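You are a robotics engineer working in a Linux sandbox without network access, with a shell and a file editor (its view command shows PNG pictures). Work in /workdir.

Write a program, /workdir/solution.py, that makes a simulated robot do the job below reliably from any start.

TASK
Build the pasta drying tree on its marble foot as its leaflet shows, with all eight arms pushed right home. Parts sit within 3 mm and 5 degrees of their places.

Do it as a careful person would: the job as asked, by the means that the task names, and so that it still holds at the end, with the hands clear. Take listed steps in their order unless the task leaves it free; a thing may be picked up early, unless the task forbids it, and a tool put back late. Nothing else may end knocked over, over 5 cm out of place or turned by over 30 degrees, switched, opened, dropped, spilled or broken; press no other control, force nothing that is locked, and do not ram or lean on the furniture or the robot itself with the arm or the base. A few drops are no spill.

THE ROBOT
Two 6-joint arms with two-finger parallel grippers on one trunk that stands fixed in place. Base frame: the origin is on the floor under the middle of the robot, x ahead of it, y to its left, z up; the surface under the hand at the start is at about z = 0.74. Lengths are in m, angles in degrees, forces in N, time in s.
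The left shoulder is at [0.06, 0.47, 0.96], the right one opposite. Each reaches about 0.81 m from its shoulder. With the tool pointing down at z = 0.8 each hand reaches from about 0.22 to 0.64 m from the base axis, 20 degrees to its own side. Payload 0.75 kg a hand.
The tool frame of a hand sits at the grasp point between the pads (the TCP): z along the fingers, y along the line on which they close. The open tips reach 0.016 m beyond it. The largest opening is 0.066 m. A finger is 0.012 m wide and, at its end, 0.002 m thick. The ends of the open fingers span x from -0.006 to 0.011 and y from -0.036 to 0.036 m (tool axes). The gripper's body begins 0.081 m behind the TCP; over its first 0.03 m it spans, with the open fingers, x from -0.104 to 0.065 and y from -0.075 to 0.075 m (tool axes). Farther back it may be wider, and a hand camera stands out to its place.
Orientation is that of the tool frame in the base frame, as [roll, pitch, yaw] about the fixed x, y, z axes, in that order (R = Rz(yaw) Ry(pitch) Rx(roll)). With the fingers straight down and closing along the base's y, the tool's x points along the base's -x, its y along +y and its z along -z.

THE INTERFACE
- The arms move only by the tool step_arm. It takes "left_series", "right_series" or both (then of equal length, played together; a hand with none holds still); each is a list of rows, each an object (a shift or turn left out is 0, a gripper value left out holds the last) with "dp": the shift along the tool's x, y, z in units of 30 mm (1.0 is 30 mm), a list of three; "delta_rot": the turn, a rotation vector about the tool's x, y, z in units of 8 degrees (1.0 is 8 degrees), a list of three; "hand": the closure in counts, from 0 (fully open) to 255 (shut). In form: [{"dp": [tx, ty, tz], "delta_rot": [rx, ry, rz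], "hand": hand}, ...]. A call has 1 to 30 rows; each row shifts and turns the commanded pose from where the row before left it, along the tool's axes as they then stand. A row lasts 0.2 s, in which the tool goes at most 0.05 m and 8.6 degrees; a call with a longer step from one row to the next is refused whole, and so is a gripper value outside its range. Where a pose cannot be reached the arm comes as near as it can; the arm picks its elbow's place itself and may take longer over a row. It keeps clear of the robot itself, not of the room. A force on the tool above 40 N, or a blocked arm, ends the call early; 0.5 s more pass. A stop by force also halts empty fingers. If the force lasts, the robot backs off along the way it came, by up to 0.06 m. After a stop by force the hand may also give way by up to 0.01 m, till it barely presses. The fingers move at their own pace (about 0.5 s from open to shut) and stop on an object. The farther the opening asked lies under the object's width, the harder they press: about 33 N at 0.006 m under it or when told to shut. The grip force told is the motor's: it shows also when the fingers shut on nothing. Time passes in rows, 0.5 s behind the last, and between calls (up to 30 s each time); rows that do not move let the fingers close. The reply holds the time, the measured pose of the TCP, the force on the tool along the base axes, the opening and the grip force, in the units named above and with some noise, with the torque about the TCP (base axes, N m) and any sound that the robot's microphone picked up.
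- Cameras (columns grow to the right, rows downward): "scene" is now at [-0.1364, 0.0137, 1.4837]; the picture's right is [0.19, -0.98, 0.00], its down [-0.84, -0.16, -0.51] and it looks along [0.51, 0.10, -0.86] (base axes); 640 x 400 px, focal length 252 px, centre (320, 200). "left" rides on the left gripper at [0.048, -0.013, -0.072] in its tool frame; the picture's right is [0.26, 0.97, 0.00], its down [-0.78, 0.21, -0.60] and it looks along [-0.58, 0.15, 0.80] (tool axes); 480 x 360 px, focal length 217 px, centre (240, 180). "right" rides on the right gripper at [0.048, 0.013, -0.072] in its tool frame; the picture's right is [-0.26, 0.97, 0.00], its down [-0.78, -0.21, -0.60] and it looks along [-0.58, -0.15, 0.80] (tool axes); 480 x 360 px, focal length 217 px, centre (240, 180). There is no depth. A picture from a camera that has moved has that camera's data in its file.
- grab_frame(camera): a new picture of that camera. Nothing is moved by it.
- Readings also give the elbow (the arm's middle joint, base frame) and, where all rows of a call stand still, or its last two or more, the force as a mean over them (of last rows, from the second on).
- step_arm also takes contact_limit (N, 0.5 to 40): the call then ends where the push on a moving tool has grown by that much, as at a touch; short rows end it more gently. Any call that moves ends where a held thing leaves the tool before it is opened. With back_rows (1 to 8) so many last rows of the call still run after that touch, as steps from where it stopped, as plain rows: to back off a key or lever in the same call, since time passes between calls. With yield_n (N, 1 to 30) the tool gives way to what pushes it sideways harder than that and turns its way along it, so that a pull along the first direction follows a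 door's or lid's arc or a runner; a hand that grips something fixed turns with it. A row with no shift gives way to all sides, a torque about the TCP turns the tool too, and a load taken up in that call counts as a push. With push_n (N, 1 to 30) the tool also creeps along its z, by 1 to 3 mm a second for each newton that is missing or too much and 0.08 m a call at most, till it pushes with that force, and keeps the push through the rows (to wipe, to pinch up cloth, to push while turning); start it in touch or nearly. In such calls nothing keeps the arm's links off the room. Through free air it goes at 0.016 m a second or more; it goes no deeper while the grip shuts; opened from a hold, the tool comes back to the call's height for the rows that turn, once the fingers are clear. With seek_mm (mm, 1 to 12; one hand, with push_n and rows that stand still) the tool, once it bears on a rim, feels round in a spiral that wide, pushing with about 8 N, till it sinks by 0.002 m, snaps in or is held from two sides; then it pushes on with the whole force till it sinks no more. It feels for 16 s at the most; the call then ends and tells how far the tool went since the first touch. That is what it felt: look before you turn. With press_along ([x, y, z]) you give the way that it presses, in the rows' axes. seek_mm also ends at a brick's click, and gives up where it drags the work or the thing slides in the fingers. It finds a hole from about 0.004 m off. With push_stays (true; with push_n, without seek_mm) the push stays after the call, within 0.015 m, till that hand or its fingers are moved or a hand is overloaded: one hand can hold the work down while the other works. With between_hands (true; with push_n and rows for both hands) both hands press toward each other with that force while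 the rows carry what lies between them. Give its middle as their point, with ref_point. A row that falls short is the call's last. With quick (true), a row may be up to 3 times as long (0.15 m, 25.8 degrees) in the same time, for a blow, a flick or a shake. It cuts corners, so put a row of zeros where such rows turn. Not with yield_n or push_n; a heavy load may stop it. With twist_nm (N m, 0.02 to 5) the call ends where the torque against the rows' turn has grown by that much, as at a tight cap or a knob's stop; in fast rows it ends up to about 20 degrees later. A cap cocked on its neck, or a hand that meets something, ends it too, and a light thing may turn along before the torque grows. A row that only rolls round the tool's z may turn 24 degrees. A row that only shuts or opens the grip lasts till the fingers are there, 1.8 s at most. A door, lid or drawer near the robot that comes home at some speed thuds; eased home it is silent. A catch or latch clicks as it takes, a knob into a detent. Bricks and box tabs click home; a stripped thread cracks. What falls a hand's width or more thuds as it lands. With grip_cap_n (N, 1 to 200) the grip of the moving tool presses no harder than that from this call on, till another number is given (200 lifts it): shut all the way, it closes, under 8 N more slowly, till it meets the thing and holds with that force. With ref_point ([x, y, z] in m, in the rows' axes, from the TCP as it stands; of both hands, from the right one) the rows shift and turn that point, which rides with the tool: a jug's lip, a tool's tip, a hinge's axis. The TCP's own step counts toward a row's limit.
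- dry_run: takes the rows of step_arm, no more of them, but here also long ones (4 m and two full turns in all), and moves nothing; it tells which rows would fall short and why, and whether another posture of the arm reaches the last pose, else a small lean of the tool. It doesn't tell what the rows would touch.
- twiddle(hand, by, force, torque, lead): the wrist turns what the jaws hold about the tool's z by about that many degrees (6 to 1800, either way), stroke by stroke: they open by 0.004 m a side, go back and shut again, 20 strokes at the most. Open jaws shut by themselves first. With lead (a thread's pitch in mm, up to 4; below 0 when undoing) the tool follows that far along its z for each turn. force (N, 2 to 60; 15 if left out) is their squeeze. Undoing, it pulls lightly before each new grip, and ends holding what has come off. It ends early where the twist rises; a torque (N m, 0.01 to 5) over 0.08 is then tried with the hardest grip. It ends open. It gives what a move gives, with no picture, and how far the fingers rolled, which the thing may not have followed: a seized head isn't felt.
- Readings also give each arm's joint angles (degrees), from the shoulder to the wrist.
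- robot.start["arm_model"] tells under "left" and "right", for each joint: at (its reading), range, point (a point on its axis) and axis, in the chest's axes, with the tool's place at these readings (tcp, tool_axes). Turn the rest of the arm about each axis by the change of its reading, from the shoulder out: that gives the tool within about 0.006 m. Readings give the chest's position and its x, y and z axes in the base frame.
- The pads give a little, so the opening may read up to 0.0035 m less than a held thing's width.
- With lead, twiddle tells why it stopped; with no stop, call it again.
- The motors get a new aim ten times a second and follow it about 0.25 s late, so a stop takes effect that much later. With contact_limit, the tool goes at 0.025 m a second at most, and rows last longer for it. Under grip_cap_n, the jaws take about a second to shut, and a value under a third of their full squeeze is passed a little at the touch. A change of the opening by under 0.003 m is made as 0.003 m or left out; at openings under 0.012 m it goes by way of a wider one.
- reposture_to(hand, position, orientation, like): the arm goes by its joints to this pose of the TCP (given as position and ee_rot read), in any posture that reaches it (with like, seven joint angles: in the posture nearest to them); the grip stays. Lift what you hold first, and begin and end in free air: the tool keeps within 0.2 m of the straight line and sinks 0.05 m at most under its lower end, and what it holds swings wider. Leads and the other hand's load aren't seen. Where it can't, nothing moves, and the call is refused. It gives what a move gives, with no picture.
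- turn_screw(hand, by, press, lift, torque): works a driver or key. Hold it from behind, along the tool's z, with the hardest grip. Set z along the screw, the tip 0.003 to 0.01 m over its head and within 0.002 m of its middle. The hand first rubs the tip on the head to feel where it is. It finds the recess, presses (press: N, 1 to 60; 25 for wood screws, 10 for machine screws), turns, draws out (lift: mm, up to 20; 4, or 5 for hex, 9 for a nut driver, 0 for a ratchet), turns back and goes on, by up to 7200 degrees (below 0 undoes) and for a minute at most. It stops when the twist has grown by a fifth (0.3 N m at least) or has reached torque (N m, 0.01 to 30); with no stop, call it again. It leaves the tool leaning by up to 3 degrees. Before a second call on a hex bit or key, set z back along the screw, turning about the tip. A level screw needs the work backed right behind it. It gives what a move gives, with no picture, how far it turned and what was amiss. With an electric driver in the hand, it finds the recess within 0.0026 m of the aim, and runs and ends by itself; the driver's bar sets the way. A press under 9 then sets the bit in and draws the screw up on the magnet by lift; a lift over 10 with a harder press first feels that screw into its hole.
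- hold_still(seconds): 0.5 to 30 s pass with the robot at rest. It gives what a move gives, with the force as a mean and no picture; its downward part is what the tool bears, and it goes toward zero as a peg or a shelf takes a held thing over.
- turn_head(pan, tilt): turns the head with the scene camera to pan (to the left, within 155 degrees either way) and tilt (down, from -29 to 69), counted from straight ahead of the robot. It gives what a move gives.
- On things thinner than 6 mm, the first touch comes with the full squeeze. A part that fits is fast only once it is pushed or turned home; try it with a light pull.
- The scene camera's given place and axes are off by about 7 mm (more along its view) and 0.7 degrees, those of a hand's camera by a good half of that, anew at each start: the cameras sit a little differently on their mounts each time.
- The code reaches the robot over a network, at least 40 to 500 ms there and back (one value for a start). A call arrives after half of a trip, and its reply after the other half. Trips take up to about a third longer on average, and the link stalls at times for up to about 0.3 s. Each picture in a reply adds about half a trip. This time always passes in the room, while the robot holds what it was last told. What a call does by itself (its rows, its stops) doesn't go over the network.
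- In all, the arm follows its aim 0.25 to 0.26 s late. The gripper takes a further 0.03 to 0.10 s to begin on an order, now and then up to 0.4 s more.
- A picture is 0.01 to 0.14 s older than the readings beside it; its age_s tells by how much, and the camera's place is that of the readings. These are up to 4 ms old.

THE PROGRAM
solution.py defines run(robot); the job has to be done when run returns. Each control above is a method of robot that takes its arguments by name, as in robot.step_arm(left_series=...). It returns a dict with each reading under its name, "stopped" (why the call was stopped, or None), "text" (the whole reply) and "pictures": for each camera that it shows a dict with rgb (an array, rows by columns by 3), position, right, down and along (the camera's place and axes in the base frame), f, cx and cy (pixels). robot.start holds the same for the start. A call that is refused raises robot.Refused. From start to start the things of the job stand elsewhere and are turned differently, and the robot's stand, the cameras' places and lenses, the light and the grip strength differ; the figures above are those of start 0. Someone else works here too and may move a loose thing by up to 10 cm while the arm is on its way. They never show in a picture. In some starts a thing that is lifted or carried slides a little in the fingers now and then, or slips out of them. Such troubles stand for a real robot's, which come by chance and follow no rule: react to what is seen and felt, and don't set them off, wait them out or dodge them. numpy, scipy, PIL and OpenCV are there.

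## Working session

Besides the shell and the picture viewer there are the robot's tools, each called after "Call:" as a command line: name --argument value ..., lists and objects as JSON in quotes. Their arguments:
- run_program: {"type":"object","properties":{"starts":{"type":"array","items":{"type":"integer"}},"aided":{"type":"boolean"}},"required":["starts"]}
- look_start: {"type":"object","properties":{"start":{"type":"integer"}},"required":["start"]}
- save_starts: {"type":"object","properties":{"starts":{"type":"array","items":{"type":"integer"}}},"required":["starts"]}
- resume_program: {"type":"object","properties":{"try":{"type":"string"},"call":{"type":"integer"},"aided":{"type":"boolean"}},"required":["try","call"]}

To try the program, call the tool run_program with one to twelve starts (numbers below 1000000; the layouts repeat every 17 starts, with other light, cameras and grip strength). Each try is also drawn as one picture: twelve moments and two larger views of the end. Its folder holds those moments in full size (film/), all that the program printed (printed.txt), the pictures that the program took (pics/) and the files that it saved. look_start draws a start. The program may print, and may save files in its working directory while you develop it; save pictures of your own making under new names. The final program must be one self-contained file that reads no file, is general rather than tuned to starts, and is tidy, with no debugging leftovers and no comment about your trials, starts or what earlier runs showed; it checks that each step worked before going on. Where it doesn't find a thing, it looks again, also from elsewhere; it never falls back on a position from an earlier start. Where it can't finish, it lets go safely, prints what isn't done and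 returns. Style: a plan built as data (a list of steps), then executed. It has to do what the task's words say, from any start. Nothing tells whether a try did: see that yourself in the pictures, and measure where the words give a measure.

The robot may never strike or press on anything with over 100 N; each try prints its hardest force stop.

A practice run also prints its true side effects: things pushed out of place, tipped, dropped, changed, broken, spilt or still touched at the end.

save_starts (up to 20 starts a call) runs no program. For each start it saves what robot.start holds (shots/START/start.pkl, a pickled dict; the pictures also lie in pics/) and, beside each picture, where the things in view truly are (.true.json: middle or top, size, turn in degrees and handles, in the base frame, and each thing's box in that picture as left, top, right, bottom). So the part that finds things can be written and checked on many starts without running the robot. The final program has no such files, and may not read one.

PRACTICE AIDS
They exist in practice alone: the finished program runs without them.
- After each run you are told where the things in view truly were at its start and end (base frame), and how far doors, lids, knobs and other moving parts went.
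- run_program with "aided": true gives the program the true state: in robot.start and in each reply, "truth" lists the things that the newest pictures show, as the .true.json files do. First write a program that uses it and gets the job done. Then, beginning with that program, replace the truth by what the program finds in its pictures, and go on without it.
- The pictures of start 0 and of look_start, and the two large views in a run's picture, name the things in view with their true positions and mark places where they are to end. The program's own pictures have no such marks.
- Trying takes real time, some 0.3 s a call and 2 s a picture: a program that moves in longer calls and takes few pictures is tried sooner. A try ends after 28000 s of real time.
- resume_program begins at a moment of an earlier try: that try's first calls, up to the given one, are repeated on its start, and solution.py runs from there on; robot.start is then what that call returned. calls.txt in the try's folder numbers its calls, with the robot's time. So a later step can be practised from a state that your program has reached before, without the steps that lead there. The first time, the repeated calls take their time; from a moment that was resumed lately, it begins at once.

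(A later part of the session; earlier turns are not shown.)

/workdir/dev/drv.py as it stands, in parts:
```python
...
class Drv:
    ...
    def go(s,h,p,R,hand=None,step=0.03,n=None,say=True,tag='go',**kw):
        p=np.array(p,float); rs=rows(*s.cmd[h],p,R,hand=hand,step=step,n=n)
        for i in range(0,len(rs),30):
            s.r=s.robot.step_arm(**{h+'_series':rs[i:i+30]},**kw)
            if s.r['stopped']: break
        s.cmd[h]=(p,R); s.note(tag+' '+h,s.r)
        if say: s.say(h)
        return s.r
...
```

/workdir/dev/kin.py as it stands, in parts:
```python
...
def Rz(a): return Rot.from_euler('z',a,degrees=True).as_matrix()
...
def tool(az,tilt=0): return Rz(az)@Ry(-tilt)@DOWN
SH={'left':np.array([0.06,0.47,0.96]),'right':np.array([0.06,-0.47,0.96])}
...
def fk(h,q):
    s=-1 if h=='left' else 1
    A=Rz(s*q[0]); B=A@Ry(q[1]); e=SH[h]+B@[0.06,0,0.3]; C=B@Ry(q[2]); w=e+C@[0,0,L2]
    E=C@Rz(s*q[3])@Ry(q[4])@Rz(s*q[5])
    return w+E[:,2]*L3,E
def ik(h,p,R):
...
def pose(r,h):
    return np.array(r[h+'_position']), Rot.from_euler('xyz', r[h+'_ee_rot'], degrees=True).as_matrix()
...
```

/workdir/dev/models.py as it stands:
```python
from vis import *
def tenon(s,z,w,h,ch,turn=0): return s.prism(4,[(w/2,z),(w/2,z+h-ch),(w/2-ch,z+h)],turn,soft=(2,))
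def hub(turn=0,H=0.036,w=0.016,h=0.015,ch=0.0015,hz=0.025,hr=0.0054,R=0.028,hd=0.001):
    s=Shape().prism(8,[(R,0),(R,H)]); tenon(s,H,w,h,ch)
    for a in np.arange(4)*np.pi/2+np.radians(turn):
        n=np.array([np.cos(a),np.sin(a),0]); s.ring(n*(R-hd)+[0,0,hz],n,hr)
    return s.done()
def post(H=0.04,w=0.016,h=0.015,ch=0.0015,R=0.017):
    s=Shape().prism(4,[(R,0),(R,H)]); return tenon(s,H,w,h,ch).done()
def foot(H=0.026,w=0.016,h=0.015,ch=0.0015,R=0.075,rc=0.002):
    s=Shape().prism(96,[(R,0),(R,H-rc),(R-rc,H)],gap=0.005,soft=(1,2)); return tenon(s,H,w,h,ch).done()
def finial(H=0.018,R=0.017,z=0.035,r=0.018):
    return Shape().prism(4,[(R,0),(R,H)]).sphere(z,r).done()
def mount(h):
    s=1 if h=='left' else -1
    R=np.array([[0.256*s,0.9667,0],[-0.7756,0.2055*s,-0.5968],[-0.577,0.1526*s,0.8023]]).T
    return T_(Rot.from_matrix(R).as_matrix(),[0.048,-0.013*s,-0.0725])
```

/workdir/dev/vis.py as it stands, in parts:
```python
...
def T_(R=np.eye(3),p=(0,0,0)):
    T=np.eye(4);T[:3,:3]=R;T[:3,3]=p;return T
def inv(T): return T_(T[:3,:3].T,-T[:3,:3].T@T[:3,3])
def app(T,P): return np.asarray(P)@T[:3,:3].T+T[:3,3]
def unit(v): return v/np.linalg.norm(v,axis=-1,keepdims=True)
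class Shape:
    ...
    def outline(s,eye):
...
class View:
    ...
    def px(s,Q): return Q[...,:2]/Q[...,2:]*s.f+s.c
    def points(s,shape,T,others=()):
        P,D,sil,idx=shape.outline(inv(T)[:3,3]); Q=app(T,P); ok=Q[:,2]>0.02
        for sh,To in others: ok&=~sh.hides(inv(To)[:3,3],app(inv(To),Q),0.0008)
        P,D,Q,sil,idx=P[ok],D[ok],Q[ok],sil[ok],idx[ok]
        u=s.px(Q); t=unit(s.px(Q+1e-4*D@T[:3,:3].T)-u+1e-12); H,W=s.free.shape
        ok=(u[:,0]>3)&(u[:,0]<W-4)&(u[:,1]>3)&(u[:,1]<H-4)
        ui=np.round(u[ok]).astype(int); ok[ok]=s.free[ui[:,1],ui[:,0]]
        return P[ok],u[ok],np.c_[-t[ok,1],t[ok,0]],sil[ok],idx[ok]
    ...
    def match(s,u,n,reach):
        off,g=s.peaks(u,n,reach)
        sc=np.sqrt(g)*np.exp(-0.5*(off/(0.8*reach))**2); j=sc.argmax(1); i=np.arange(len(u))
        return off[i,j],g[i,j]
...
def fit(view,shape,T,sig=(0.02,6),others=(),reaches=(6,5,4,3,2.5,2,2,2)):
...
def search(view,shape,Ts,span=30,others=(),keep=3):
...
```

View /tmp/a.png

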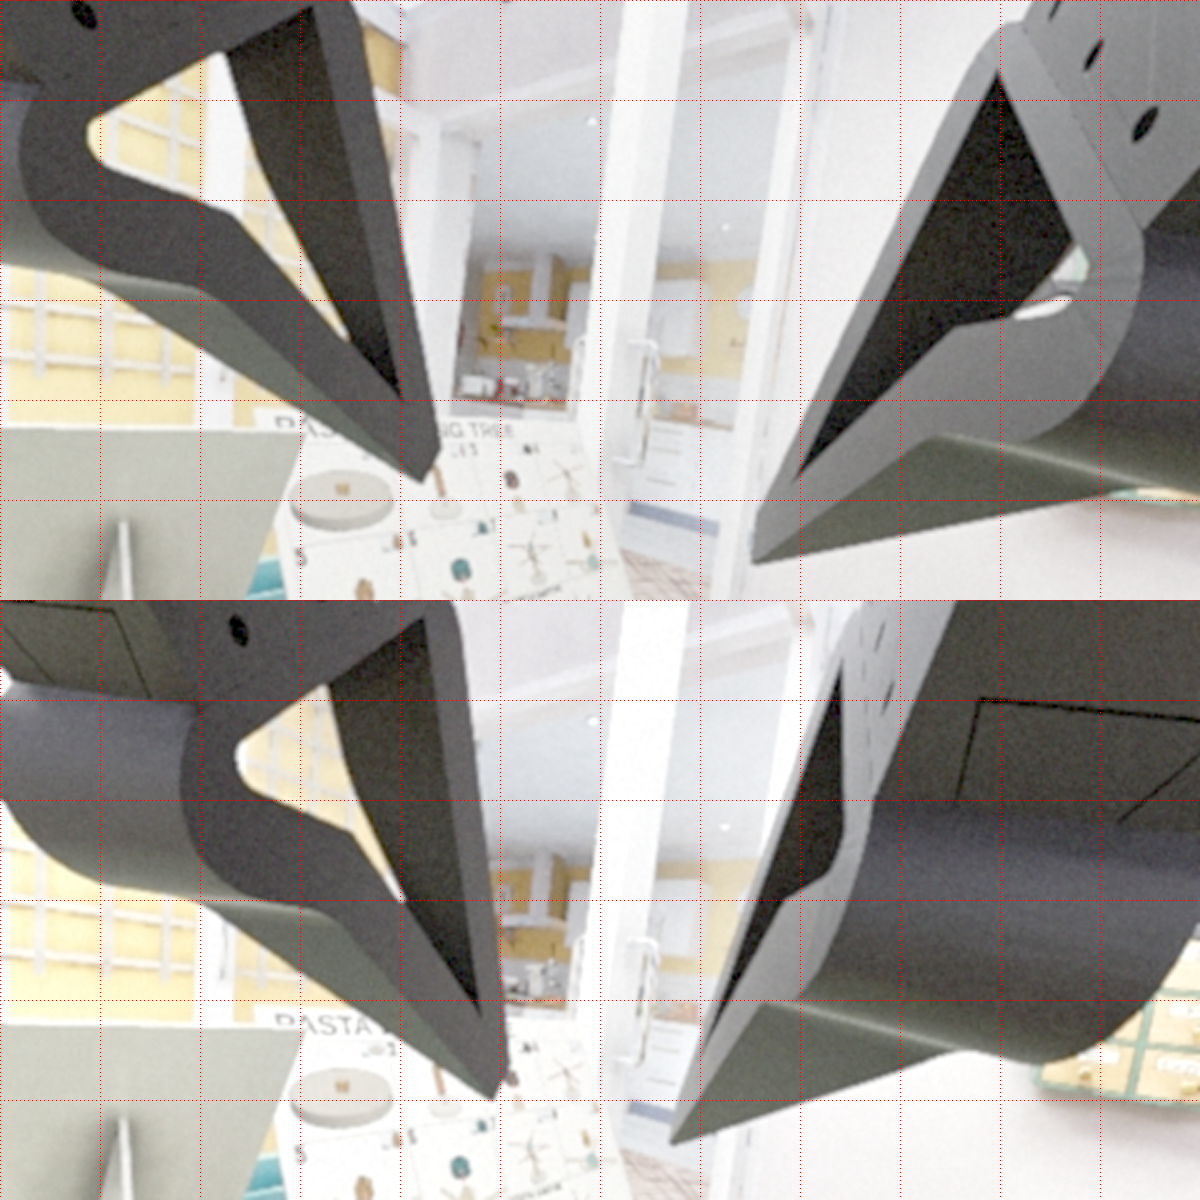

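```bash
cd /workdir; cat > /tmp/a.py <<'E'
import sys; sys.path.insert(0,'dev')
from kin import *; from models import *
from scipy.optimize import least_squares
np.set_printoptions(precision=1,suppress=True,linewidth=200)
O={'tipnear':[(423,484),(752,564),(494,501),(670,545)],'tipfar':[(440,452),(756,520),(509,466),None],'apex':[(401,402),(797,478),(481,418),None],
'fartop':[(313,7),(999,72),(424,17),(841,58)],'holekink':[(234,213),(955,326),(353,234),(782,298)],'nearkink':[(195,288),(935,436),(322,310),(765,402)],
'junction':[(95,285),(1115,492),(205,305),(955,452)],'faredge':[(355,5),(990,40),(458,10),(848,25)],'bumpout':[None,None,(105,285),(1045,465)]}
cfg=[(1,65.9),(-1,65.9),(1,35),(-1,35)]
def f(x):
    C=inv(T_(np.eye(3),[0,x[0]/1000,0])@mount('left')@T_(Rot.from_rotvec(x[1:4],degrees=True).as_matrix())); r=[]
    for k,(n,o) in enumerate(O.items()):
        P=x[4+3*k:7+3*k]
        for (sg,w),u in zip(cfg,o):
            if u is None: continue
            Q=app(C,np.array([P[0],sg*(P[1]+w/2),P[2]])/1000); p=Q[:2]/Q[2]*217.4+[240,180]
            r+=list((np.array([480,360])-np.array(u)/2.5-p)*(0.2 if n in('faredge','junction','bumpout') else 1))
    return np.r_[r,x[1:4]/1.0]
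s=least_squares(f,np.zeros(4+3*len(O))); print(s.x[:4],s.fun)
for k,n in enumerate(O): print(n,s.x[4+3*k:7+3*k])
E
python3 /tmp/a.py
```

```text
[-4.3  0.   0.1 -0.2] [-0.   0.4  0.1 -0.2 -0.1  0.3  0.  -0.4  0.1 -0.7 -0.1  0.7  0.1 -0.   0.6 -1.2 -0.6  1.9 -0.4 -1.  -0.4  0.2 -0.8 -0.2 -0.   0.4  0.6 -0.4 -0.3 -0.9 -0.9  0.8  0.3 -1.4  0.5  1.   0.6  1.1  1.9
 -1.1 -0.4  1.8 -1.1 -1.1  0.4  0.1  1.  -0.2  0.2  0.2 -0.7  0.1  0.1 -1.  -0.4  0.6 -0.1 -0.7  0.1  0.8  0.  -0.1 -0.   0.1  0.   0.1 -0.2]
tipnear [-1.1  0.4 20.9]
tipfar [-9.2 -0.1 19.4]
apex [-8.1  2.8  2.9]
fartop [-25.5   7.2 -50.8]
holekink [  1.7   5.8 -38.8]
nearkink [ 11.4   5.6 -34.9]
junction [  9.9  23.7 -30.9]
faredge [-37.4   8.4 -49.5]
bumpout [ 15.4  27.2 -37.5]
```

```bash
cd /workdir; cat > /tmp/a.py <<'E'
import sys; sys.path.insert(0,'dev')
from kin import *; from models import *
import pickle
np.set_printoptions(precision=2,suppress=True,linewidth=200)
# tipfar, faredge, tipnear, tipouter, junction, apex, fartop, holekink
G0=np.array([[-9.2,0,19.4],[-31,6.5,-45],[-1.1,0,20.9],[-1.1,1.5,20.9],[9.9,23.7,-30.9],[-8.1,2.8,2.9],[-25.5,7.2,-50.8],[1.7,5.8,-38.8]])+[5.5,0,-4.5]
def model(G,w,h):
    P=[];D=[]
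    for sg in (1,-1):
        V=np.c_[G[:,0],sg*(G[:,1]+w*500),G[:,2]]/1000
        E=[(3,4,24,0.9)]
        if w>0.045 or (sg==1)==(h=='left'): E+=[(0,1,24,0.9),(0,2,5,0.8),(5,6,16,0.9),(5,7,12,0.9)]
        for a,b,n,e in E:
            P.append(V[a]+(V[b]-V[a])*np.linspace(0.2 if n==5 else 0.04,e,n)[:,None]); D.append(np.tile(V[b]-V[a],(n,1)))
    return np.vstack(P),unit(np.vstack(D))
def cam(h,m): return T_(np.eye(3),m[:3]/1000)@mount(h)@T_(Rot.from_rotvec(m[3:],degrees=True).as_matrix())
obs=[];k=0
for s in range(17):
    d=pickle.load(open(f'shots/{s}/start.pkl','rb'))
    for h in SH: obs.append((k,h,0.066,View(d['pictures'][h])));k+=1
for s in (1,2,3,6):
    L=pickle.load(open(f'runs/005_start{s}/log.pkl','rb'))
    for e in L:
        if e['tag']=='pic finger' and e['r'][e['cam']+'_grip_width']>0.005 or e['tag']=='pic cal' and np.random.rand()<0.15:
            h=e['cam']; obs.append((2*s+(h=='right'),h,e['r'][h+'_grip_width'],View(e['pic'])))
def proj(G,m,o):
    k,h,w,v=o; P,D=model(G,w,h); C=inv(cam(h,m)); u=v.px(app(C,P)); t=unit(v.px(app(C,P+1e-4*D))-u); return u,np.c_[-t[:,1],t[:,0]]
M=np.zeros((34,6))
for o in obs[:34]:
    k,h,w,v=o; P,D=model(G0,w,h); u,n=proj(G0,np.zeros(6),o)
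    sel=np.r_[0:53,81:134]; dark=cv2.GaussianBlur((v.rgb.max(2)<90).astype(np.float32),(0,0),1.5)
    g=np.stack(np.meshgrid(*[np.arange(-12,12.1,1)]*3),-1).reshape(-1,3)/1000
    U=v.px((P[sel][None]-g[:,None]-mount(h)[:3,3])@mount(h)[:3,:3]); sc=0
    def at(U): return dark[np.clip(U[...,1],0,359).round().astype(int),np.clip(U[...,0],0,479).round().astype(int)]
    sc=abs(at(U+2.5*n[sel])-at(U-2.5*n[sel])).mean(1); M[k,:3]=g[sc.argmax()]*1000
G=G0.copy()
for reach in (6,5,4,4,3,3,2,2,2,2):
    N=24+34*6; H=np.zeros((N,N)); b=np.zeros(N); R=[]
    for o in obs:
        k,h,w,v=o; u,n=proj(G,M[k],o); ok=(u[:,0]>4)&(u[:,0]<475)&(u[:,1]<355); d,g=v.match(u,n,reach)
        J=[]
        for i in range(24): G2=G.copy().ravel(); G2[i]+=1e-3; J.append(((proj(G2.reshape(8,3),M[k],o)[0]-u)*n).sum(1)/1e-3)
        for i in range(6): m=M[k].copy(); m[i]+=1e-3; J.append(((proj(G,m,o)[0]-u)*n).sum(1)/1e-3)
        J=np.array(J).T; w_=ok*np.clip(g/15,0,1)/(1+(d/(0.4*reach))**2)**2; ix=np.r_[0:24,24+6*k:30+6*k]
        H[np.ix_(ix,ix)]+=J.T@(J*w_[:,None]); b[ix]+=J.T@(w_*d); R.append(np.median(abs(d[ok&(g>15)])))
    pw=np.r_[np.ones(24)/3**2,np.tile(1/np.array([3,3,3,.3,.3,.3])**2,34)]*0.3; x=np.linalg.solve(H+np.diag(pw),b-pw*np.r_[(G-G0).ravel(),M.ravel()])
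    G+=x[:24].reshape(8,3); M+=x[24:].reshape(-1,6)
print(G,np.array(R)); print(M[0::2].mean(0),M[0::2].std(0),M[1::2].mean(0),M[1::2].std(0)); print(M[:14])
pickle.dump((G,M),open('/tmp/fing.pkl','wb'))
E
time python3 /tmp/a.py
```

```text
[[ -3.08   0.13  16.7 ]
 [-26.54   6.56 -49.13]
 [  4.4    0.08  16.57]
 [  6.37   2.32  17.16]
 [ 17.01  24.63 -34.67]
 [  0.22   2.12  -0.85]
 [-19.35   7.42 -55.51]
 [  9.1    5.94 -42.89]] [0.13 0.08 0.1  0.17 0.2  0.12 0.1  0.11 0.13 0.16 0.11 0.09 0.1  0.14 0.09 0.08 0.11 0.11 0.09 0.21 0.08 0.08 0.11 0.1  0.08 0.09 0.17 0.11 0.09 0.09 0.09 0.19 0.11 0.12 0.09 0.13 0.19 0.15 0.14
 0.16 0.21 0.18 0.18 0.17 0.17 0.18 0.19 0.16 0.08 0.13 0.11 0.08 0.08 0.09 0.13 0.11 0.1  0.13 0.14 0.14 0.14]
[-0.01  0.96 -1.44 -0.05  0.16 -0.01] [3.3  2.55 2.89 0.26 0.22 0.22] [-0.49 -0.53  1.16  0.   -0.09  0.1 ] [4.32 2.64 3.61 0.26 0.24 0.23]
[[-4.87 -1.2  -2.43 -0.45  0.32  0.23]
 [-1.91  0.17  3.85  0.24  0.33  0.1 ]
 [ 1.03 -0.92 -4.02  0.31 -0.03  0.15]
 [ 3.71  4.9  -6.24 -0.33 -0.04  0.28]
 [ 6.87 -4.27 -3.5   0.49  0.18 -0.08]
 [ 0.74  0.49 -3.92  0.15  0.33 -0.01]
 [-0.65  4.18 -3.    0.3   0.1  -0.37]
 [-0.26  1.38  2.14  0.14  0.05  0.25]
 [-1.78  5.46 -3.26 -0.1   0.28 -0.36]
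 [ 4.79  0.05 -4.9  -0.16 -0.16  0.22]
 [-2.11  2.27 -0.33 -0.2  -0.11  0.13]
 [-0.99 -2.71  1.25  0.3   0.11 -0.04]
 [ 0.72  5.53  0.31  0.09  0.39  0.28]
 [-0.45  1.45  0.32  0.28  0.18  0.53]]
real	0m9.264s
user	0m9.153s
sys	0m0.263s
```

```bash
cd /workdir; cat >> dev/models.py <<'E'
def mcam(h,m): return T_(np.eye(3),m[:3]/1000)@mount(h)@T_(Rot.from_rotvec(m[3:],degrees=True).as_matrix())
FING=[np.array([[-3.3,0,17],[5,0,17],[6,2.3,17],[-3.3,2.3,17],[-26.5,6.5,-49],[-26,28,-49],[17.5,5.6,-39.5],[17,24.7,-34.7]])/1000,
      np.array([[x,y,z] for x,z in ((-27,-49),(-27,-70),(18,-39),(24,-43),(27.5,-49),(27,-56),(27,-70)) for y in (6,31)])/1000]
def fmask(v,X,w,grow=3):
    m=np.zeros(v.rgb.shape[:2],np.uint8); C=inv(X)
    for sg in (1,-1):
        for V in FING:
            u=v.px(app(C,np.c_[V[:,0],sg*(V[:,1]+w/2),V[:,2]])); cv2.fillConvexPoly(m,cv2.convexHull(np.round(u).astype(np.int32)),1)
    return cv2.dilate(m,cv2.getStructuringElement(cv2.MORPH_ELLIPSE,(2*grow+1,)*2))>0
E
cat > /tmp/c.py <<'E'
import sys; sys.path.insert(0,'dev')
from kin import *; from models import *
import pickle
from scipy.optimize import least_squares
np.set_printoptions(precision=2,suppress=True,linewidth=200)
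G,MM=pickle.load(open('/tmp/fing.pkl','rb'))
M={'teal hub':hub(),'dark hub':hub(45),'short spacer':post(),'tall column':post(0.13),'marble foot':foot(H=0.023)}
ALL={}
for s in (0,1,2,3,6):
    L=pickle.load(open(f'runs/005_start{s}/log.pkl' if s else 'runs/004_start0/log.pkl','rb'))
    truth={t['name']:t for t in L[0]['r']['truth']}
    for h in SH:
        X=mcam(h,MM[2*s+(h=='right')]); obs=[]
        for e in L:
            if e.get('cam')!=h or e['tag']=='pic finger': continue
            v=View(e['pic']); v.free=~fmask(v,X,0.066); Tt=T_(*pose(e['r'],h)[::-1]); q=ik(h,Tt[:3,3],Tt[:3,:3]); Xr=inv(Tt)@v.T
            for n in M:
                t=truth[n]; W=T_(Rz(t['yaw']),t['centre'][:2]+[0.743 if 'foot' in n else 0.74]); T0=inv(Tt@X)@W
                if T0[2,3]<0.05 or np.linalg.norm(T0[:3,3])>(0.42 if 'foot' in n else 0.3): continue
                if len(v.points(M[n],T0)[0])<0.8*len(M[n].outline(inv(T0)[:3,3])[0]): continue
                Ts=[T_(np.eye(3),T0[:3,3]*(k-1))@T0 for k in (0.94,1,1.06)]
                T,sc,inf=max((fit(v,M[n],T) for sc,T in search(v,M[n],Ts,keep=3)),key=lambda o:o[1])
                if sc>0.8: obs.append((n,q,X,T,W,inf['H'],app(T,M[n].P.mean(0)),Xr,Tt))
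        ALL[s,h]=obs; print(s,h,len(obs))
pickle.dump(ALL,open('/tmp/all.pkl','wb'))
E
time python3 /tmp/c.py
cat > /tmp/d.py <<'E'
import sys; sys.path.insert(0,'dev')
from kin import *; from models import *
import pickle
from scipy.optimize import least_squares
np.set_printoptions(precision=2,suppress=True,linewidth=220)
ALL=pickle.load(open('/tmp/all.pkl','rb'))
for (s,h),obs in ALL.items():
    if len(obs)<5: continue
    def f(x,use,show=False):
        r=[];E=[]
        for n,q,X,T,W,H,c,Xr,Tt in obs:
            p,R=fk(h,q+x[:6]+x[15:21]*(q-[40,20,90,0,65,0])/57); C=T_(R,p+x[12:15]/1000)@T_(Rot.from_rotvec(x[9:12],degrees=True).as_matrix(),x[6:9]/1000)@X
            Tp=inv(C)@W; e=np.r_[app(Tp@inv(T),c)-c,Rot.from_matrix(Tp[:3,:3]@T[:3,:3].T).as_rotvec()]
            S=np.linalg.inv(H)+np.diag([0.0007**2]*3+[0.005**2]*3); r.append(np.linalg.solve(np.linalg.cholesky(S),e)); E.append(e*([1000]*3+[57]*3))
        if show: return np.median(np.abs(E),0)
        return np.r_[np.ravel(r),x[:6]/3,x[6:9]/(5*use[2]+0.3),x[9:12]/(0.2+2*use[2]),x[12:15]/(8*use[0]+1e-3),x[15:21]/(2*use[1]+1e-3)]
    print(s,h,len(obs),'Xr',np.mean([o[7][:3,3] for o in obs],0)*1000,np.std([o[7][:3,3] for o in obs],0)*1000)
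    for use in [(0,0,0),(1,0,0),(0,1,0),(0,0,1),(1,1,1)]:
        r=least_squares(f,np.zeros(21),args=(use,),loss='soft_l1'); x=r.x; print('  ',use,round(r.cost),x[:6],x[6:12] if use[2] else '',x[12:15] if use[0] else '',x[15:21] if use[1] else '',f(x,use,True))
E
python3 /tmp/d.py
```

```text
0 left 16
0 right 1
1 left 12
1 right 12
2 left 6
2 right 10
3 left 14
3 right 13
6 left 12
6 right 13
0 left 16 Xr [ 47.31 -12.15 -71.64] [0.65 1.09 0.49]
   (0, 0, 0) 103 [ 0.96 -1.35  2.04  0.92 -3.92  1.32]    [2.03 0.56 1.04 0.22 0.39 0.27]
   (1, 0, 0) 32 [-0.17 -0.02 -0.67  0.72 -3.19  0.36]  [-15.91   0.48  -2.5 ]  [0.39 0.55 0.39 0.22 0.44 0.31]
   (0, 1, 0) 67 [ 0.92 -1.3   1.55  0.84 -3.13  1.02]   [ 1.09  0.94  0.54 -0.27  1.05  0.32] [0.72 0.75 1.01 0.21 0.27 0.23]
   (0, 0, 1) 99 [ 1.1  -1.16  1.83  0.74 -3.81  0.99] [ 0.93  1.67 -1.   -0.1  -0.21 -0.52]   [2.06 0.6  1.   0.23 0.38 0.26]
   (1, 1, 1) 24 [-0.2   0.42 -0.99  0.74 -3.13  0.17] [ 1.35  0.11 -1.06  0.09  0.27 -0.09] [-16.05   0.3   -1.71] [ 0.14 -0.43  0.01  0.45 -0.07  0.18] [0.23 0.55 0.44 0.2  0.31 0.28]
1 left 12 Xr [ 49.34 -11.72 -72.34] [0.61 0.73 0.32]
   (0, 0, 0) 10 [-0.46  0.06 -0.33  0.82  1.09 -1.54]    [0.25 0.22 0.49 0.27 0.85 0.46]
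   (1, 0, 0) 8 [-0.31  0.2  -0.07  0.87  0.76 -1.55]  [1.42 1.81 2.58]  [0.2  0.17 0.54 0.23 0.67 0.36]
   (0, 1, 0) 8 [-0.6   0.17 -0.52  0.9   1.43 -1.72]   [ 0.33  0.14  0.1  -0.03 -0.18 -0.07] [0.23 0.24 0.53 0.22 0.81 0.34]
   (0, 0, 1) 6 [-0.44  0.12 -0.31  0.82  1.04 -1.19] [ 0.74  1.96 -0.73  0.33  0.22  0.62]   [0.22 0.08 0.32 0.27 0.58 0.39]
   (1, 1, 1) 5 [-0.41 -0.02 -0.15  0.87  1.1  -1.14] [1.84 1.35 0.67 0.23 0.15 0.59] [ 1.77 -0.62  1.27] [ 0.14  0.03 -0.07  0.2  -0.24  0.05] [0.2  0.14 0.43 0.2  0.61 0.35]
1 right 12 Xr [ 48.14  11.6  -72.55] [0.65 0.78 1.2 ]
   (0, 0, 0) 38 [-0.83 -0.52  0.83  3.09 -0.78  2.02]    [0.19 0.23 0.35 0.26 1.71 1.33]
   (1, 0, 0) 36 [-0.48 -0.2   0.66  3.05 -1.31  1.41]  [-0.28 -6.4   1.53]  [0.23 0.35 0.31 0.28 1.22 1.07]
   (0, 1, 0) 31 [-1.29 -1.32  1.94  3.34 -1.94  1.51]   [ 1.48 -0.92 -1.23  0.67 -0.15 -0.63] [0.62 0.19 0.23 0.34 1.22 1.09]
   (0, 0, 1) 31 [-0.3  -0.45  0.72  2.36 -0.87  0.65] [ 1.99 -6.12  0.17 -1.16  0.23  0.33]   [0.47 0.34 0.25 0.28 1.01 1.04]
   (1, 1, 1) 29 [-0.48 -0.91  1.33  2.73 -1.4   0.88] [ 0.67 -4.84  0.46 -0.85  0.03  0.46] [ 1.33 -0.84  0.87] [ 0.7  -0.77 -1.01 -0.03 -0.29 -0.76] [0.54 0.28 0.22 0.31 1.01 1.15]
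2 left 6 Xr [ 46.47 -12.6  -72.4 ] [0.4  0.97 0.44]
   (0, 0, 0) 10 [ 0.76  0.09 -0.33 -2.76  0.42 -3.51]    [0.23 0.28 0.99 0.35 1.23 0.83]
   (1, 0, 0) 9 [ 0.89  0.27  0.09 -2.82 -0.02 -3.28]  [ 1.09 -0.4   3.75]  [0.24 0.19 1.1  0.32 1.04 0.84]
   (0, 1, 0) 6 [ 0.96  0.59 -1.09 -2.89  1.04 -3.11]   [-0.06  0.06  0.46  0.19 -0.21  0.17] [0.14 0.33 0.57 0.31 0.91 0.67]
   (0, 0, 1) 8 [ 0.87 -0.01  0.09 -2.88  0.07 -2.29] [-1.72  0.04 -1.97 -0.11  0.38  1.09]   [0.19 0.1  1.06 0.27 1.02 0.96]
   (1, 1, 1) 5 [ 0.84  0.59 -0.88 -2.92  0.82 -2.13] [ 0.46 -0.33  0.16 -0.17  0.35  1.03] [ 0.01 -1.59  1.76] [ 0.02 -0.53 -0.02  0.48 -0.54  0.56] [0.14 0.19 0.45 0.3  0.67 0.59]
2 right 10 Xr [ 48.31  13.93 -73.14] [0.37 0.21 0.41]
   (0, 0, 0) 13 [ 0.18 -0.19 -0.2  -0.58 -0.24 -2.8 ]    [0.21 0.35 0.99 0.22 0.6  0.86]
   (1, 0, 0) 9 [ 0.17  0.85 -0.23 -0.66 -0.93 -2.55]  [-2.59 -1.51  9.49]  [0.2  0.16 0.58 0.15 0.63 0.71]
   (0, 1, 0) 9 [ 0.22 -0.31 -0.02 -0.56 -0.06 -2.74]   [ 0.06  0.76  0.49 -0.5   0.39 -0.7 ] [0.22 0.34 0.82 0.36 0.54 0.8 ]
   (0, 0, 1) 8 [ 0.13  0.37 -0.6  -0.59 -0.17 -1.73] [ 0.16  1.17 -3.93 -0.35  0.41 -0.87]   [0.25 0.29 1.01 0.13 0.67 0.66]
   (1, 1, 1) 7 [ 0.29  0.48 -0.14 -0.63 -1.05 -1.63] [-1.36  0.01 -1.53 -0.41  0.74 -0.82] [-2.89 -2.75  5.04] [-0.37  0.38  0.39  0.39  0.4  -0.25] [0.09 0.22 0.55 0.13 0.56 0.64]
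3 left 14 Xr [ 47.5  -14.25 -72.22] [0.63 0.68 0.35]
   (0, 0, 0) 28 [-2.07 -0.56  0.08  4.65  1.19 -3.92]    [0.46 0.58 0.73 0.34 0.39 0.5 ]
   (1, 0, 0) 17 [-1.51 -0.35  0.56  4.7   0.64 -3.64]  [3.95 3.7  4.  ]  [0.28 0.34 0.95 0.38 0.42 0.46]
   (0, 1, 0) 26 [-2.25 -0.63  0.21  4.65  1.15 -4.04]   [ 0.51  0.14 -0.04  0.6  -0.18  0.29] [0.48 0.27 0.79 0.39 0.39 0.42]
   (0, 0, 1) 23 [-1.95 -0.57  0.08  4.6   1.19 -2.79] [ 0.47  2.46 -0.15  0.31  0.37  1.27]   [0.55 0.6  0.65 0.34 0.43 0.58]
   (1, 1, 1) 15 [-1.49 -0.72  1.06  4.69  0.42 -2.44] [-0.06  0.32  0.84  0.2   0.37  1.15] [5.43 2.39 4.67] [0.23 0.32 0.09 0.45 0.06 0.27] [0.26 0.13 0.96 0.28 0.4  0.45]
3 right 13 Xr [ 47.66  13.55 -73.01] [0.52 0.66 0.8 ]
   (0, 0, 0) 26 [-0.09 -0.02  0.47 -1.59  1.18  1.32]    [0.5  0.41 0.51 0.38 0.5  0.56]
   (1, 0, 0) 19 [ 0.19 -0.03  0.96 -1.5   1.16  1.27]  [5.41 1.42 4.  ]  [0.42 0.47 0.45 0.17 0.31 0.44]
   (0, 1, 0) 18 [-0.46  0.73 -0.82 -1.34  2.42  0.79]   [ 0.47  0.24  0.47  0.44 -0.18 -0.03] [0.27 0.43 0.45 0.28 0.5  0.53]
   (0, 0, 1) 21 [-0.02 -0.1   0.71 -1.66  0.99  0.39] [-1.63 -2.81 -1.9  -0.03  0.69  0.21]   [0.61 0.35 0.36 0.15 0.55 0.37]
   (1, 1, 1) 16 [-0.35  0.7  -0.08 -1.4   1.72  0.27] [ 0.81 -1.34  0.26  0.24  0.26  0.15] [0.92 1.71 4.69] [ 0.29  0.15  0.32  0.3  -0.11  0.23] [0.28 0.45 0.28 0.13 0.5  0.41]
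6 left 12 Xr [ 48.39 -11.44 -72.08] [0.7  0.4  0.39]
   (0, 0, 0) 20 [-1.72 -0.4   0.31  4.42  0.58  1.7 ]    [0.31 0.31 0.53 0.14 0.73 1.01]
   (1, 0, 0) 13 [-1.32 -0.07  0.15  4.26  0.25  2.02]  [0.17 4.32 1.36]  [0.37 0.3  0.24 0.17 0.68 1.07]
   (0, 1, 0) 13 [-1.76 -0.4   0.3   4.29  0.75  1.99]   [ 0.61  0.37  0.09 -0.08 -0.07  0.09] [0.31 0.26 0.23 0.11 0.92 1.08]
   (0, 0, 1) 15 [-1.52 -0.07 -0.02  4.28  0.63  1.21] [ 2.33  1.85 -0.76  0.15  0.01 -0.63]   [0.33 0.19 0.53 0.17 0.69 1.03]
   (1, 1, 1) 10 [-1.36 -0.3   0.36  4.3   0.44  1.35] [ 1.42 -0.17  1.72  0.11  0.05 -0.69] [3.08 2.54 2.27] [0.41 0.57 0.35 0.18 0.14 0.37] [0.08 0.2  0.21 0.14 0.71 1.08]
6 right 13 Xr [ 49.19  12.59 -72.8 ] [0.66 0.37 0.28]
   (0, 0, 0) 19 [-0.85 -0.56  0.12  2.85 -0.11  1.24]    [0.28 0.42 0.4  0.21 1.06 1.11]
   (1, 0, 0) 16 [ 0.05 -0.23 -0.1   2.72 -0.35  1.59]  [ 5.21 -6.57  1.4 ]  [0.35 0.5  0.29 0.25 0.71 1.18]
   (0, 1, 0) 15 [-1.06 -0.65  0.27  2.77  0.04  1.31]   [ 0.93  0.15 -0.03  0.71 -0.11 -0.24] [0.19 0.37 0.2  0.29 1.07 1.2 ]
   (0, 0, 1) 14 [-0.77  0.14 -0.47  2.8   0.1   0.57] [ 3.41 -1.35 -2.63 -0.31 -0.2   0.31]   [0.18 0.53 0.2  0.32 0.9  1.23]
   (1, 1, 1) 12 [-0.29 -0.66  0.51  2.7  -0.2   0.76] [ 2.45 -1.58 -1.95 -0.4  -0.19  0.4 ] [ 5.97 -1.3  -0.53] [ 0.54  0.06 -0.19  0.48 -0.04 -0.08] [0.19 0.4  0.17 0.33 0.62 1.04]
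real	0m14.367s
user	0m13.514s
sys	0m0.666s
```

```bash
cd /workdir; cat >> dev/kin.py <<'E'
def jacobian(h,q):
    p,R=fk(h,q); J=np.zeros((6,6))
    for j in range(6):
        d=np.zeros(6);d[j]=1e-3; p2,R2=fk(h,q+d); J[:,j]=np.r_[p2-p,Rot.from_matrix(R2@R.T).as_rotvec()]/np.radians(1e-3)
    return J
E
cat > /tmp/e.py <<'E'
import sys; sys.path.insert(0,'dev')
from kin import *
import pickle
np.set_printoptions(precision=2,suppress=True,linewidth=220)
D={}
for s in (0,1,2,3,6):
    L=pickle.load(open(f'runs/005_start{s}/log.pkl' if s else 'runs/004_start0/log.pkl','rb'))
    for h in SH:
        rows=[];prev=None
        for e in L:
            if e['tag'].startswith('pic') or not e['tag'].endswith(h): continue
            if e['r']['stopped']: break
            qm=ik(h,*pose(e['r'],h)); qc=ik(h,*e['cmd'][h]); tau=jacobian(h,qm).T@np.r_[e['r'][h+'_ft_force'],e['r'][h+'_torque']]
            rows.append(np.r_[qm,qm-qc,tau])
        A=np.array(rows); D[s,h]=A
        if len(A)<12: continue
        out=[]
        for j in range(6):
            c=np.linalg.lstsq(np.c_[A[:,12+j],np.ones(len(A))],A[:,6+j],rcond=None)[0]; r=A[:,6+j]-c[0]*A[:,12+j]-c[1]
            out.append('%5.2f %5.2f (%.2f) [%5.2f %5.2f]'%(c[0],c[1],r.std(),*np.percentile(A[:,12+j],[10,90])))
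        print(s,h[0],' | '.join(out))
pickle.dump(D,open('/tmp/D.pkl','wb'))
A=np.vstack([D[s,'left'] for s in (0,2,3,6)]); A=A[np.r_[0:32,len(A)-60:len(A)]]
q=np.radians(A[:,:6]); g3=np.sin(q[:,1]+q[:,2]); g2=np.sin(q[:,1]+0.2)
for r,a,b in sorted(zip(A.tolist(),g2,g3),key=lambda t:t[1])[::3]: print(np.array([a,b]),np.array(r[6:12]),np.array(r[12:]))
E
python3 /tmp/e.py
```

```text
0 l  0.21  0.06 (0.14) [-0.73  0.46] |  0.07  0.25 (0.85) [-2.25  2.62] |  0.10 -0.17 (0.22) [-5.02  5.39] | -0.04  0.41 (0.30) [-0.12  0.20] | -0.07  0.20 (0.26) [-3.15  3.00] | -1.08 -0.02 (0.31) [-0.05  0.06]
1 l -0.01 -0.18 (0.35) [-0.92  0.54] | -0.55  0.67 (0.56) [-0.45  2.96] |  0.10  0.19 (0.53) [-4.93  6.39] |  0.79  0.26 (0.39) [-0.03  0.36] | -0.01 -0.28 (0.42) [-3.63  4.57] |  1.57 -0.30 (0.42) [-0.03  0.06]
2 l  0.08 -0.16 (0.41) [-1.07  0.47] | -0.46  0.40 (0.64) [ 0.03  1.69] |  0.10  0.22 (0.27) [-3.59  4.88] |  0.41  0.34 (0.57) [-0.19  0.37] | -0.04  0.01 (0.33) [-1.81  2.90] |  2.72 -0.35 (0.58) [-0.05  0.05]
2 r  0.00 -0.03 (0.29) [-0.49  0.45] | -0.32  0.72 (0.65) [-0.69  3.63] |  0.09  0.02 (0.41) [-5.40  6.62] |  0.79  0.13 (0.58) [-0.15  0.42] | -0.04  0.08 (0.45) [-3.42  4.96] | -1.28 -0.28 (0.54) [-0.05  0.07]
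3 l -0.21 -0.51 (0.49) [-0.72  0.25] | -0.36  0.08 (1.04) [-0.57  2.15] |  0.11  0.20 (0.58) [-4.89  6.12] |  0.53  0.50 (0.35) [-0.16  0.37] | -0.04  0.05 (0.54) [-3.00  3.94] | -2.37 -0.35 (0.45) [-0.02  0.05]
3 r  0.36  0.20 (0.27) [-0.50  0.53] | -0.41  1.38 (0.72) [-0.14  3.52] |  0.06 -0.22 (0.39) [-5.32  6.44] |  0.43 -0.50 (0.41) [-0.20  0.22] | -0.02  0.13 (0.41) [-3.58  5.50] |  2.64  0.17 (0.31) [-0.04  0.03]
6 l  0.18 -0.16 (0.44) [-0.35  0.47] | -0.42  0.48 (0.69) [-1.01  2.61] |  0.08  0.12 (0.48) [-5.81  6.85] |  0.74  0.08 (0.48) [-0.26  0.22] | -0.03 -0.15 (0.45) [-3.83  4.32] | -5.40 -0.10 (0.50) [-0.04  0.05]
6 r  0.33 -0.03 (0.30) [-0.29  0.50] | -0.31  0.82 (0.71) [-1.43  3.90] |  0.07  0.00 (0.53) [-6.12  7.36] |  0.31 -0.24 (0.48) [-0.17  0.21] | -0.03  0.02 (0.46) [-4.12  5.99] |  5.01 -0.04 (0.35) [-0.04  0.06]
[-0.34  0.99] [-1.66 -0.43  0.81  1.35 -0.44 -1.53] [ 0.32  0.79  2.89  0.37  0.49 -0.01]
[-0.32  0.99] [-1.5   0.67  0.73  1.03 -0.3  -1.33] [-0.1   0.93 -0.25 -0.15 -1.52  0.08]
[-0.19  0.88] [-0.09 -0.88  1.18  1.37 -0.3  -0.81] [ 1.01  0.96  4.51 -0.45  1.99 -0.07]
[-0.1  0.9] [ 0.16 -0.8  -0.32  0.92  0.51 -0.44] [ 0.33 -1.42 -1.73  0.17  0.23 -0.02]
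[-0.03  0.93] [-0.25 -0.95  0.76 -0.12  0.11 -0.15] [-1.09  0.48  3.69  0.16  2.4   0.03]
[0.04 0.95] [-0.35  0.41  0.18  0.98  0.22 -0.94] [-0.25  0.55 -1.36  0.11 -0.68 -0.08]
[0.04 0.95] [-0.38  0.47  0.01  1.11  0.34 -1.08] [ 0.3   0.46 -1.98  0.37 -1.22 -0.04]
[0.04 0.95] [-0.32  0.52 -0.12  0.77  0.32 -0.74] [-1.33  0.05 -3.41  0.46 -1.7   0.05]
[0.1 1. ] [-0.62 -1.    0.72  0.51  0.41 -0.42] [-0.05  1.26  5.23  0.    3.38  0.05]
[0.14 0.99] [ 0.4   0.94  0.16 -0.38 -0.32  0.7 ] [ 0.06  1.82 -0.54 -0.06 -1.38 -0.03]
[0.18 0.96] [ 0.27  1.14 -0.4   0.09 -0.52 -0.11] [ 0.82 -0.34 -5.21  0.07 -3.7  -0.01]
[0.23 0.91] [-0.24  1.33 -0.22  0.93  0.23 -0.28] [ 0.1  -0.16 -4.96  0.03 -2.81  0.01]
[0.3  0.98] [ 0.1  -0.8   0.66  0.3  -0.29 -0.45] [ 0.35  0.87  4.23  0.19  2.28 -0.05]
[0.36 0.99] [-0.3  -1.03  0.99 -0.15 -0.66  0.13] [-0.35  1.65  6.04 -0.26  3.32  0.02]
[0.37 0.98] [-0.13  1.48 -0.46 -0.08 -0.03 -0.3 ] [ 0.6  -0.45 -5.64  0.23 -3.65 -0.  ]
[0.39 0.95] [-0.12 -0.12  1.01  0.44 -0.8  -0.36] [0.24 2.47 4.16 0.02 1.54 0.01]
[0.41 0.97] [-0.07 -0.69  0.28  0.26  0.3   0.03] [-0.73  1.43  5.51 -0.08  3.07  0.06]
[0.42 0.97] [ 0.28 -0.69  0.37  0.12  0.21  0.36] [ 0.35  1.09  5.35  0.08  3.27 -0.05]
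[0.43 0.96] [-0.38 -1.38  1.05  0.26 -0.56 -0.46] [-1.24  1.09  4.89  0.37  2.72  0.02]
[0.44 0.62] [-0.16 -0.88  0.44  0.4  -0.53 -0.61] [-1.27  0.41  4.33  0.27  1.93 -0.11]
[0.47 0.65] [ 0.47 -0.79 -0.58  1.53  0.26 -0.79] [ 0.27 -2.44 -2.44 -0.33 -0.28  0.08]
[0.5 1. ] [-0.02  0.12 -0.01  0.03  0.17 -0.02] [0.43 2.6  5.3  0.06 2.73 0.01]
[0.51 0.96] [ 0.   -0.8   0.64 -0.15 -0.35  0.57] [-0.22  1.6   4.76  0.03  2.58  0.06]
[0.53 0.75] [-0.1  -0.73 -0.6   0.51  0.72  0.06] [-0.13 -2.31 -2.02 -0.1  -0.22  0.  ]
[0.54 1.  ] [ 0.05  1.53 -0.34 -0.39  0.3   0.48] [-0.39 -1.07 -6.45 -0.19 -4.33  0.02]
[0.58 1.  ] [-0.35  1.59 -0.63  0.34  0.57 -0.61] [ 0.28 -0.79 -6.22  0.12 -4.7  -0.  ]
[0.62 0.74] [-0.03 -0.67  0.48  1.17 -0.37 -0.98] [-1.55  0.1   4.29  0.2   2.35 -0.06]
[0.63 0.98] [-0.12 -0.55  0.22 -0.28  0.28 -0.3 ] [ 0.14  1.74  5.64  0.21  4.03 -0.03]
[0.66 0.99] [-0.65 -0.99  0.65  0.5  -0.06 -0.66] [-0.2   2.42  6.35  0.05  3.91 -0.03]
[0.71 0.97] [-0.03  0.29 -1.07  0.04  0.92 -0.02] [-0.08 -0.52  0.05 -0.07  0.49  0.03]
[0.75 1.  ] [-0.11 -0.54  0.25 -0.08 -0.06 -0.09] [-0.47  2.74  6.94 -0.28  4.73 -0.04]
```

```bash
cd /workdir; cat > solution.py <<'E'
import sys; sys.path.insert(0,'/workdir/dev')
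from drv import *
def run(robot):
    d=Drv(robot); d.say=lambda h:None
    rng=np.random.default_rng(1); out=[]
    for h in SH:
        s=1 if h=='left' else -1
        p=np.array([0.28,0.4*s,1.08]); R=tool(0)
        r=robot.reposture_to(hand=h,position=list(p),orientation=[180,0,180]); d.cmd[h]=(p,R); d.r=r
        if h=='left': print(r['text'][:300])
    for h in SH:
        s=1 if h=='left' else -1
        q=ik(h,*d.cmd[h]); n=0
        while n<40:
            p=np.array([rng.uniform(0.25,0.48),s*rng.uniform(-0.05,0.4),rng.uniform(0.94,1.1)]); az=np.degrees(np.arctan2(p[1]-0.47*s,p[0]-0.06))
            q1=ik(h,p,tool(az+rng.uniform(-45,45),rng.uniform(0,50)))
            if q1 is None or q1[2]<40 or q1[4]<20 or abs(q1[3])>70: continue
            n+=1; sg=rng.choice([-1,1],6); q0=q1-sg*[1,3.5,2.5,2,2,2]
            if fk(h,q0)[0][2]<0.92: continue
            m=int(np.ceil(abs(q0-q).max()/4))+1
            path=[q+(q0-q)*(i+1)/m for i in range(m)][-27:]+[q0+(q1-q0)*t for t in (0.4,0.75,1)]
            rs=[]
            for qq in path:
                P=fk(h,qq); rs+=rows(*d.cmd[h],*P,step=0.049,ang=8.5); d.cmd[h]=P
            for i in range(0,len(rs),30): r=robot.step_arm(**{h+'_series':rs[i:i+30]})
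            if r['stopped']: print(r['stopped']); break
            r2=robot.hold_still(seconds=1)
            q=q1; out.append((h,q1,sg,ik(h,*pose(r,h)),ik(h,*pose(r2,h)),r2[h+'_ft_force']+r2[h+'_torque']))
        d.go(h,[0.28,0.4*s,1.08],tool(0))
    pickle.dump(out,open('hy.pkl','wb'))
E
cat > /tmp/e.py <<'E'
import sys; sys.path.insert(0,'dev')
from kin import *
import pickle,glob
np.set_printoptions(precision=2,suppress=True,linewidth=220)
for f in sorted(glob.glob('runs/006*/hy.pkl')):
    O=pickle.load(open(f,'rb'))
    for h in SH:
        o=[x for x in O if x[0]==h]; q=np.array([x[1] for x in o]); sg=np.array([x[2] for x in o]); m=np.array([x[3] for x in o]); m2=np.array([x[4] for x in o])
        print(f,h,len(o),'creep',((m2-m)*sg).mean(0),(m2-m).std(0))
        for j in range(6):
            e=(m-q)[:,j]; r=np.radians(q); g={1:np.sin(r[:,1]+0.2)+0.6*np.sin(r[:,1]+r[:,2]),2:np.sin(r[:,1]+r[:,2])}.get(j,np.sin(r[:,1]+r[:,2]+r[:,4]))
            A=np.c_[np.ones(len(e)),sg[:,j],g-g.mean(),(g-g.mean())*sg[:,j],np.linspace(-.5,.5,len(e))]; c=np.linalg.lstsq(A,e,rcond=None)[0]
            print('   ',j,c,'res %.2f'%(e-A@c).std(),'simple %.2f'%(e-A[:,:2]@np.linalg.lstsq(A[:,:2],e,rcond=None)[0]).std(),'g %.2f'%g.mean())
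E
```

```text
(no output)
```

Call:
run_program --starts '[0,7]'

```text
start 0: the program ran to its end; ended at 507 s after 170 calls; force stops 0; side effects: none; picture: runs/006_start0/film.png
truly, at the start (base frame, m): marble foot middle [0.434, 0.022, 0.76], turned -101.0 degrees; tall column middle [0.329, 0.437, 0.812], turned -178.0 degrees; dark hub middle [0.468, 0.426, 0.765], turned -21.0 degrees; short spacer middle [0.449, 0.294, 0.767], turned -170.0 degrees; teal hub middle [0.396, 0.191, 0.765], turned -13.0 degrees; ball finial middle [0.563, 0.343, 0.766], turned -154.0 degrees; drying arm middle [0.291, -0.246, 0.761], turned -180.0 degrees; drying arm middle [0.326, -0.239, 0.761], turned -180.0 degrees; drying arm middle [0.36, -0.232, 0.761], turned -180.0 degrees; drying arm middle [0.394, -0.226, 0.761], turned -180.0 degrees; drying arm middle [0.429, -0.219, 0.761], turned -180.0 degrees; drying arm middle [0.463, -0.212, 0.761], turned -180.0 degrees; drying arm middle [0.497, -0.206, 0.761], turned -180.0 degrees; drying arm middle [0.532, -0.199, 0.761], turned -180.0 degrees; arm rest middle [0.411, -0.222, 0.75], turned -79.0 degrees; leaflet middle [0.699, -0.17, 0.873], turned -90.0 degrees
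truly, at the end (base frame, m): marble foot middle [0.434, 0.022, 0.76], turned -101.0 degrees; tall column middle [0.329, 0.437, 0.812], turned -178.0 degrees; dark hub middle [0.468, 0.426, 0.765], turned -21.0 degrees; short spacer middle [0.449, 0.294, 0.767], turned -170.0 degrees; teal hub middle [0.396, 0.191, 0.765], turned -13.0 degrees; ball finial middle [0.563, 0.343, 0.766], turned -154.0 degrees; drying arm middle [0.291, -0.246, 0.761], turned -180.0 degrees; drying arm middle [0.326, -0.239, 0.761], turned -180.0 degrees; drying arm middle [0.36, -0.232, 0.761], turned -180.0 degrees; drying arm middle [0.394, -0.226, 0.761], turned -180.0 degrees; drying arm middle [0.429, -0.219, 0.761], turned -180.0 degrees; drying arm middle [0.463, -0.212, 0.761], turned -180.0 degrees; drying arm middle [0.497, -0.206, 0.761], turned -180.0 degrees; drying arm middle [0.532, -0.199, 0.761], turned -180.0 degrees; arm rest middle [0.411, -0.222, 0.75], turned -79.0 degrees
t: 1.7
left_position: [0.2832, 0.3974, 1.076]
left_ee_rot: [179.8, -1.0, 179.9]
left_ft_force: [10.1, -4.2, 4.8]
left_torque: [-0.19, -0.26, 0.04]
left_grip_width: 0.0659
left_grip_force: 0.0
left_joint angles: [17.9, -22.8, 0.0, 109.7, 0.1, 94.1, 17.8]
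left_elbow: [0.0008, 0.4891, 1.2601]
right_pos

start 7: the program ran to its end; ended at 498 s after 170 calls; force stops 0; side effects: none; picture: runs/006_start7/film.png
truly, at the start (base frame, m): marble foot middle [0.32, -0.057, 0.76], turned -83.0 degrees; tall column middle [0.38, 0.242, 0.812], turned -6.0 degrees; dark hub middle [0.277, 0.326, 0.765], turned 88.0 degrees; short spacer middle [0.498, 0.088, 0.767], turned 150.0 degrees; teal hub middle [0.331, 0.13, 0.765], turned 128.0 degrees; ball finial middle [0.238, 0.121, 0.766], turned -81.0 degrees; drying arm middle [0.248, -0.308, 0.761], turned 0.0 degrees; drying arm middle [0.283, -0.31, 0.761], turned 0.0 degrees; drying arm middle [0.318, -0.313, 0.761], turned 0.0 degrees; drying arm middle [0.353, -0.316, 0.761], turned 0.0 degrees; drying arm middle [0.388, -0.319, 0.761], turned 0.0 degrees; drying arm middle [0.423, -0.321, 0.761], turned 0.0 degrees; drying arm middle [0.458, -0.324, 0.761], turned 0.0 degrees; drying arm middle [0.492, -0.327, 0.761], turned 0.0 degrees; arm rest middle [0.37, -0.317, 0.75], turned -94.0 degrees; leaflet middle [0.651, 0.16, 0.873], turned 90.0 degrees
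truly, at the end (base frame, m): marble foot middle [0.32, -0.057, 0.76], turned -83.0 degrees; tall column middle [0.38, 0.242, 0.812], turned -6.0 degrees; dark hub middle [0.277, 0.326, 0.765], turned 88.0 degrees; short spacer middle [0.498, 0.088, 0.767], turned 150.0 degrees; teal hub middle [0.331, 0.13, 0.765], turned 128.0 degrees; ball finial middle [0.238, 0.121, 0.766], turned -81.0 degrees; drying arm middle [0.248, -0.308, 0.761], turned 0.0 degrees; drying arm middle [0.283, -0.31, 0.761], turned 0.0 degrees; drying arm middle [0.318, -0.313, 0.761], turned 0.0 degrees; drying arm middle [0.353, -0.316, 0.761], turned 0.0 degrees; drying arm middle [0.388, -0.319, 0.761], turned 0.0 degrees; drying arm middle [0.423, -0.321, 0.761], turned 0.0 degrees; drying arm middle [0.458, -0.324, 0.761], turned 0.0 degrees; drying arm middle [0.492, -0.327, 0.761], turned 0.0 degrees; arm rest middle [0.37, -0.317, 0.75], turned -94.0 degrees
t: 2.0
left_position: [0.2833, 0.3975, 1.0764]
left_ee_rot: [-180.0, -0.9, -179.9]
left_ft_force: [10.4, -3.9, 4.7]
left_torque: [-0.19, -0.32, -0.01]
left_grip_width: 0.066
left_grip_force: 0.0
left_joint angles: [17.7, -22.9, 0.0, 109.8, 0.3, 94.0, 17.8]
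left_elbow: [0.001, 0.4889, 1.2601]
right_p
```

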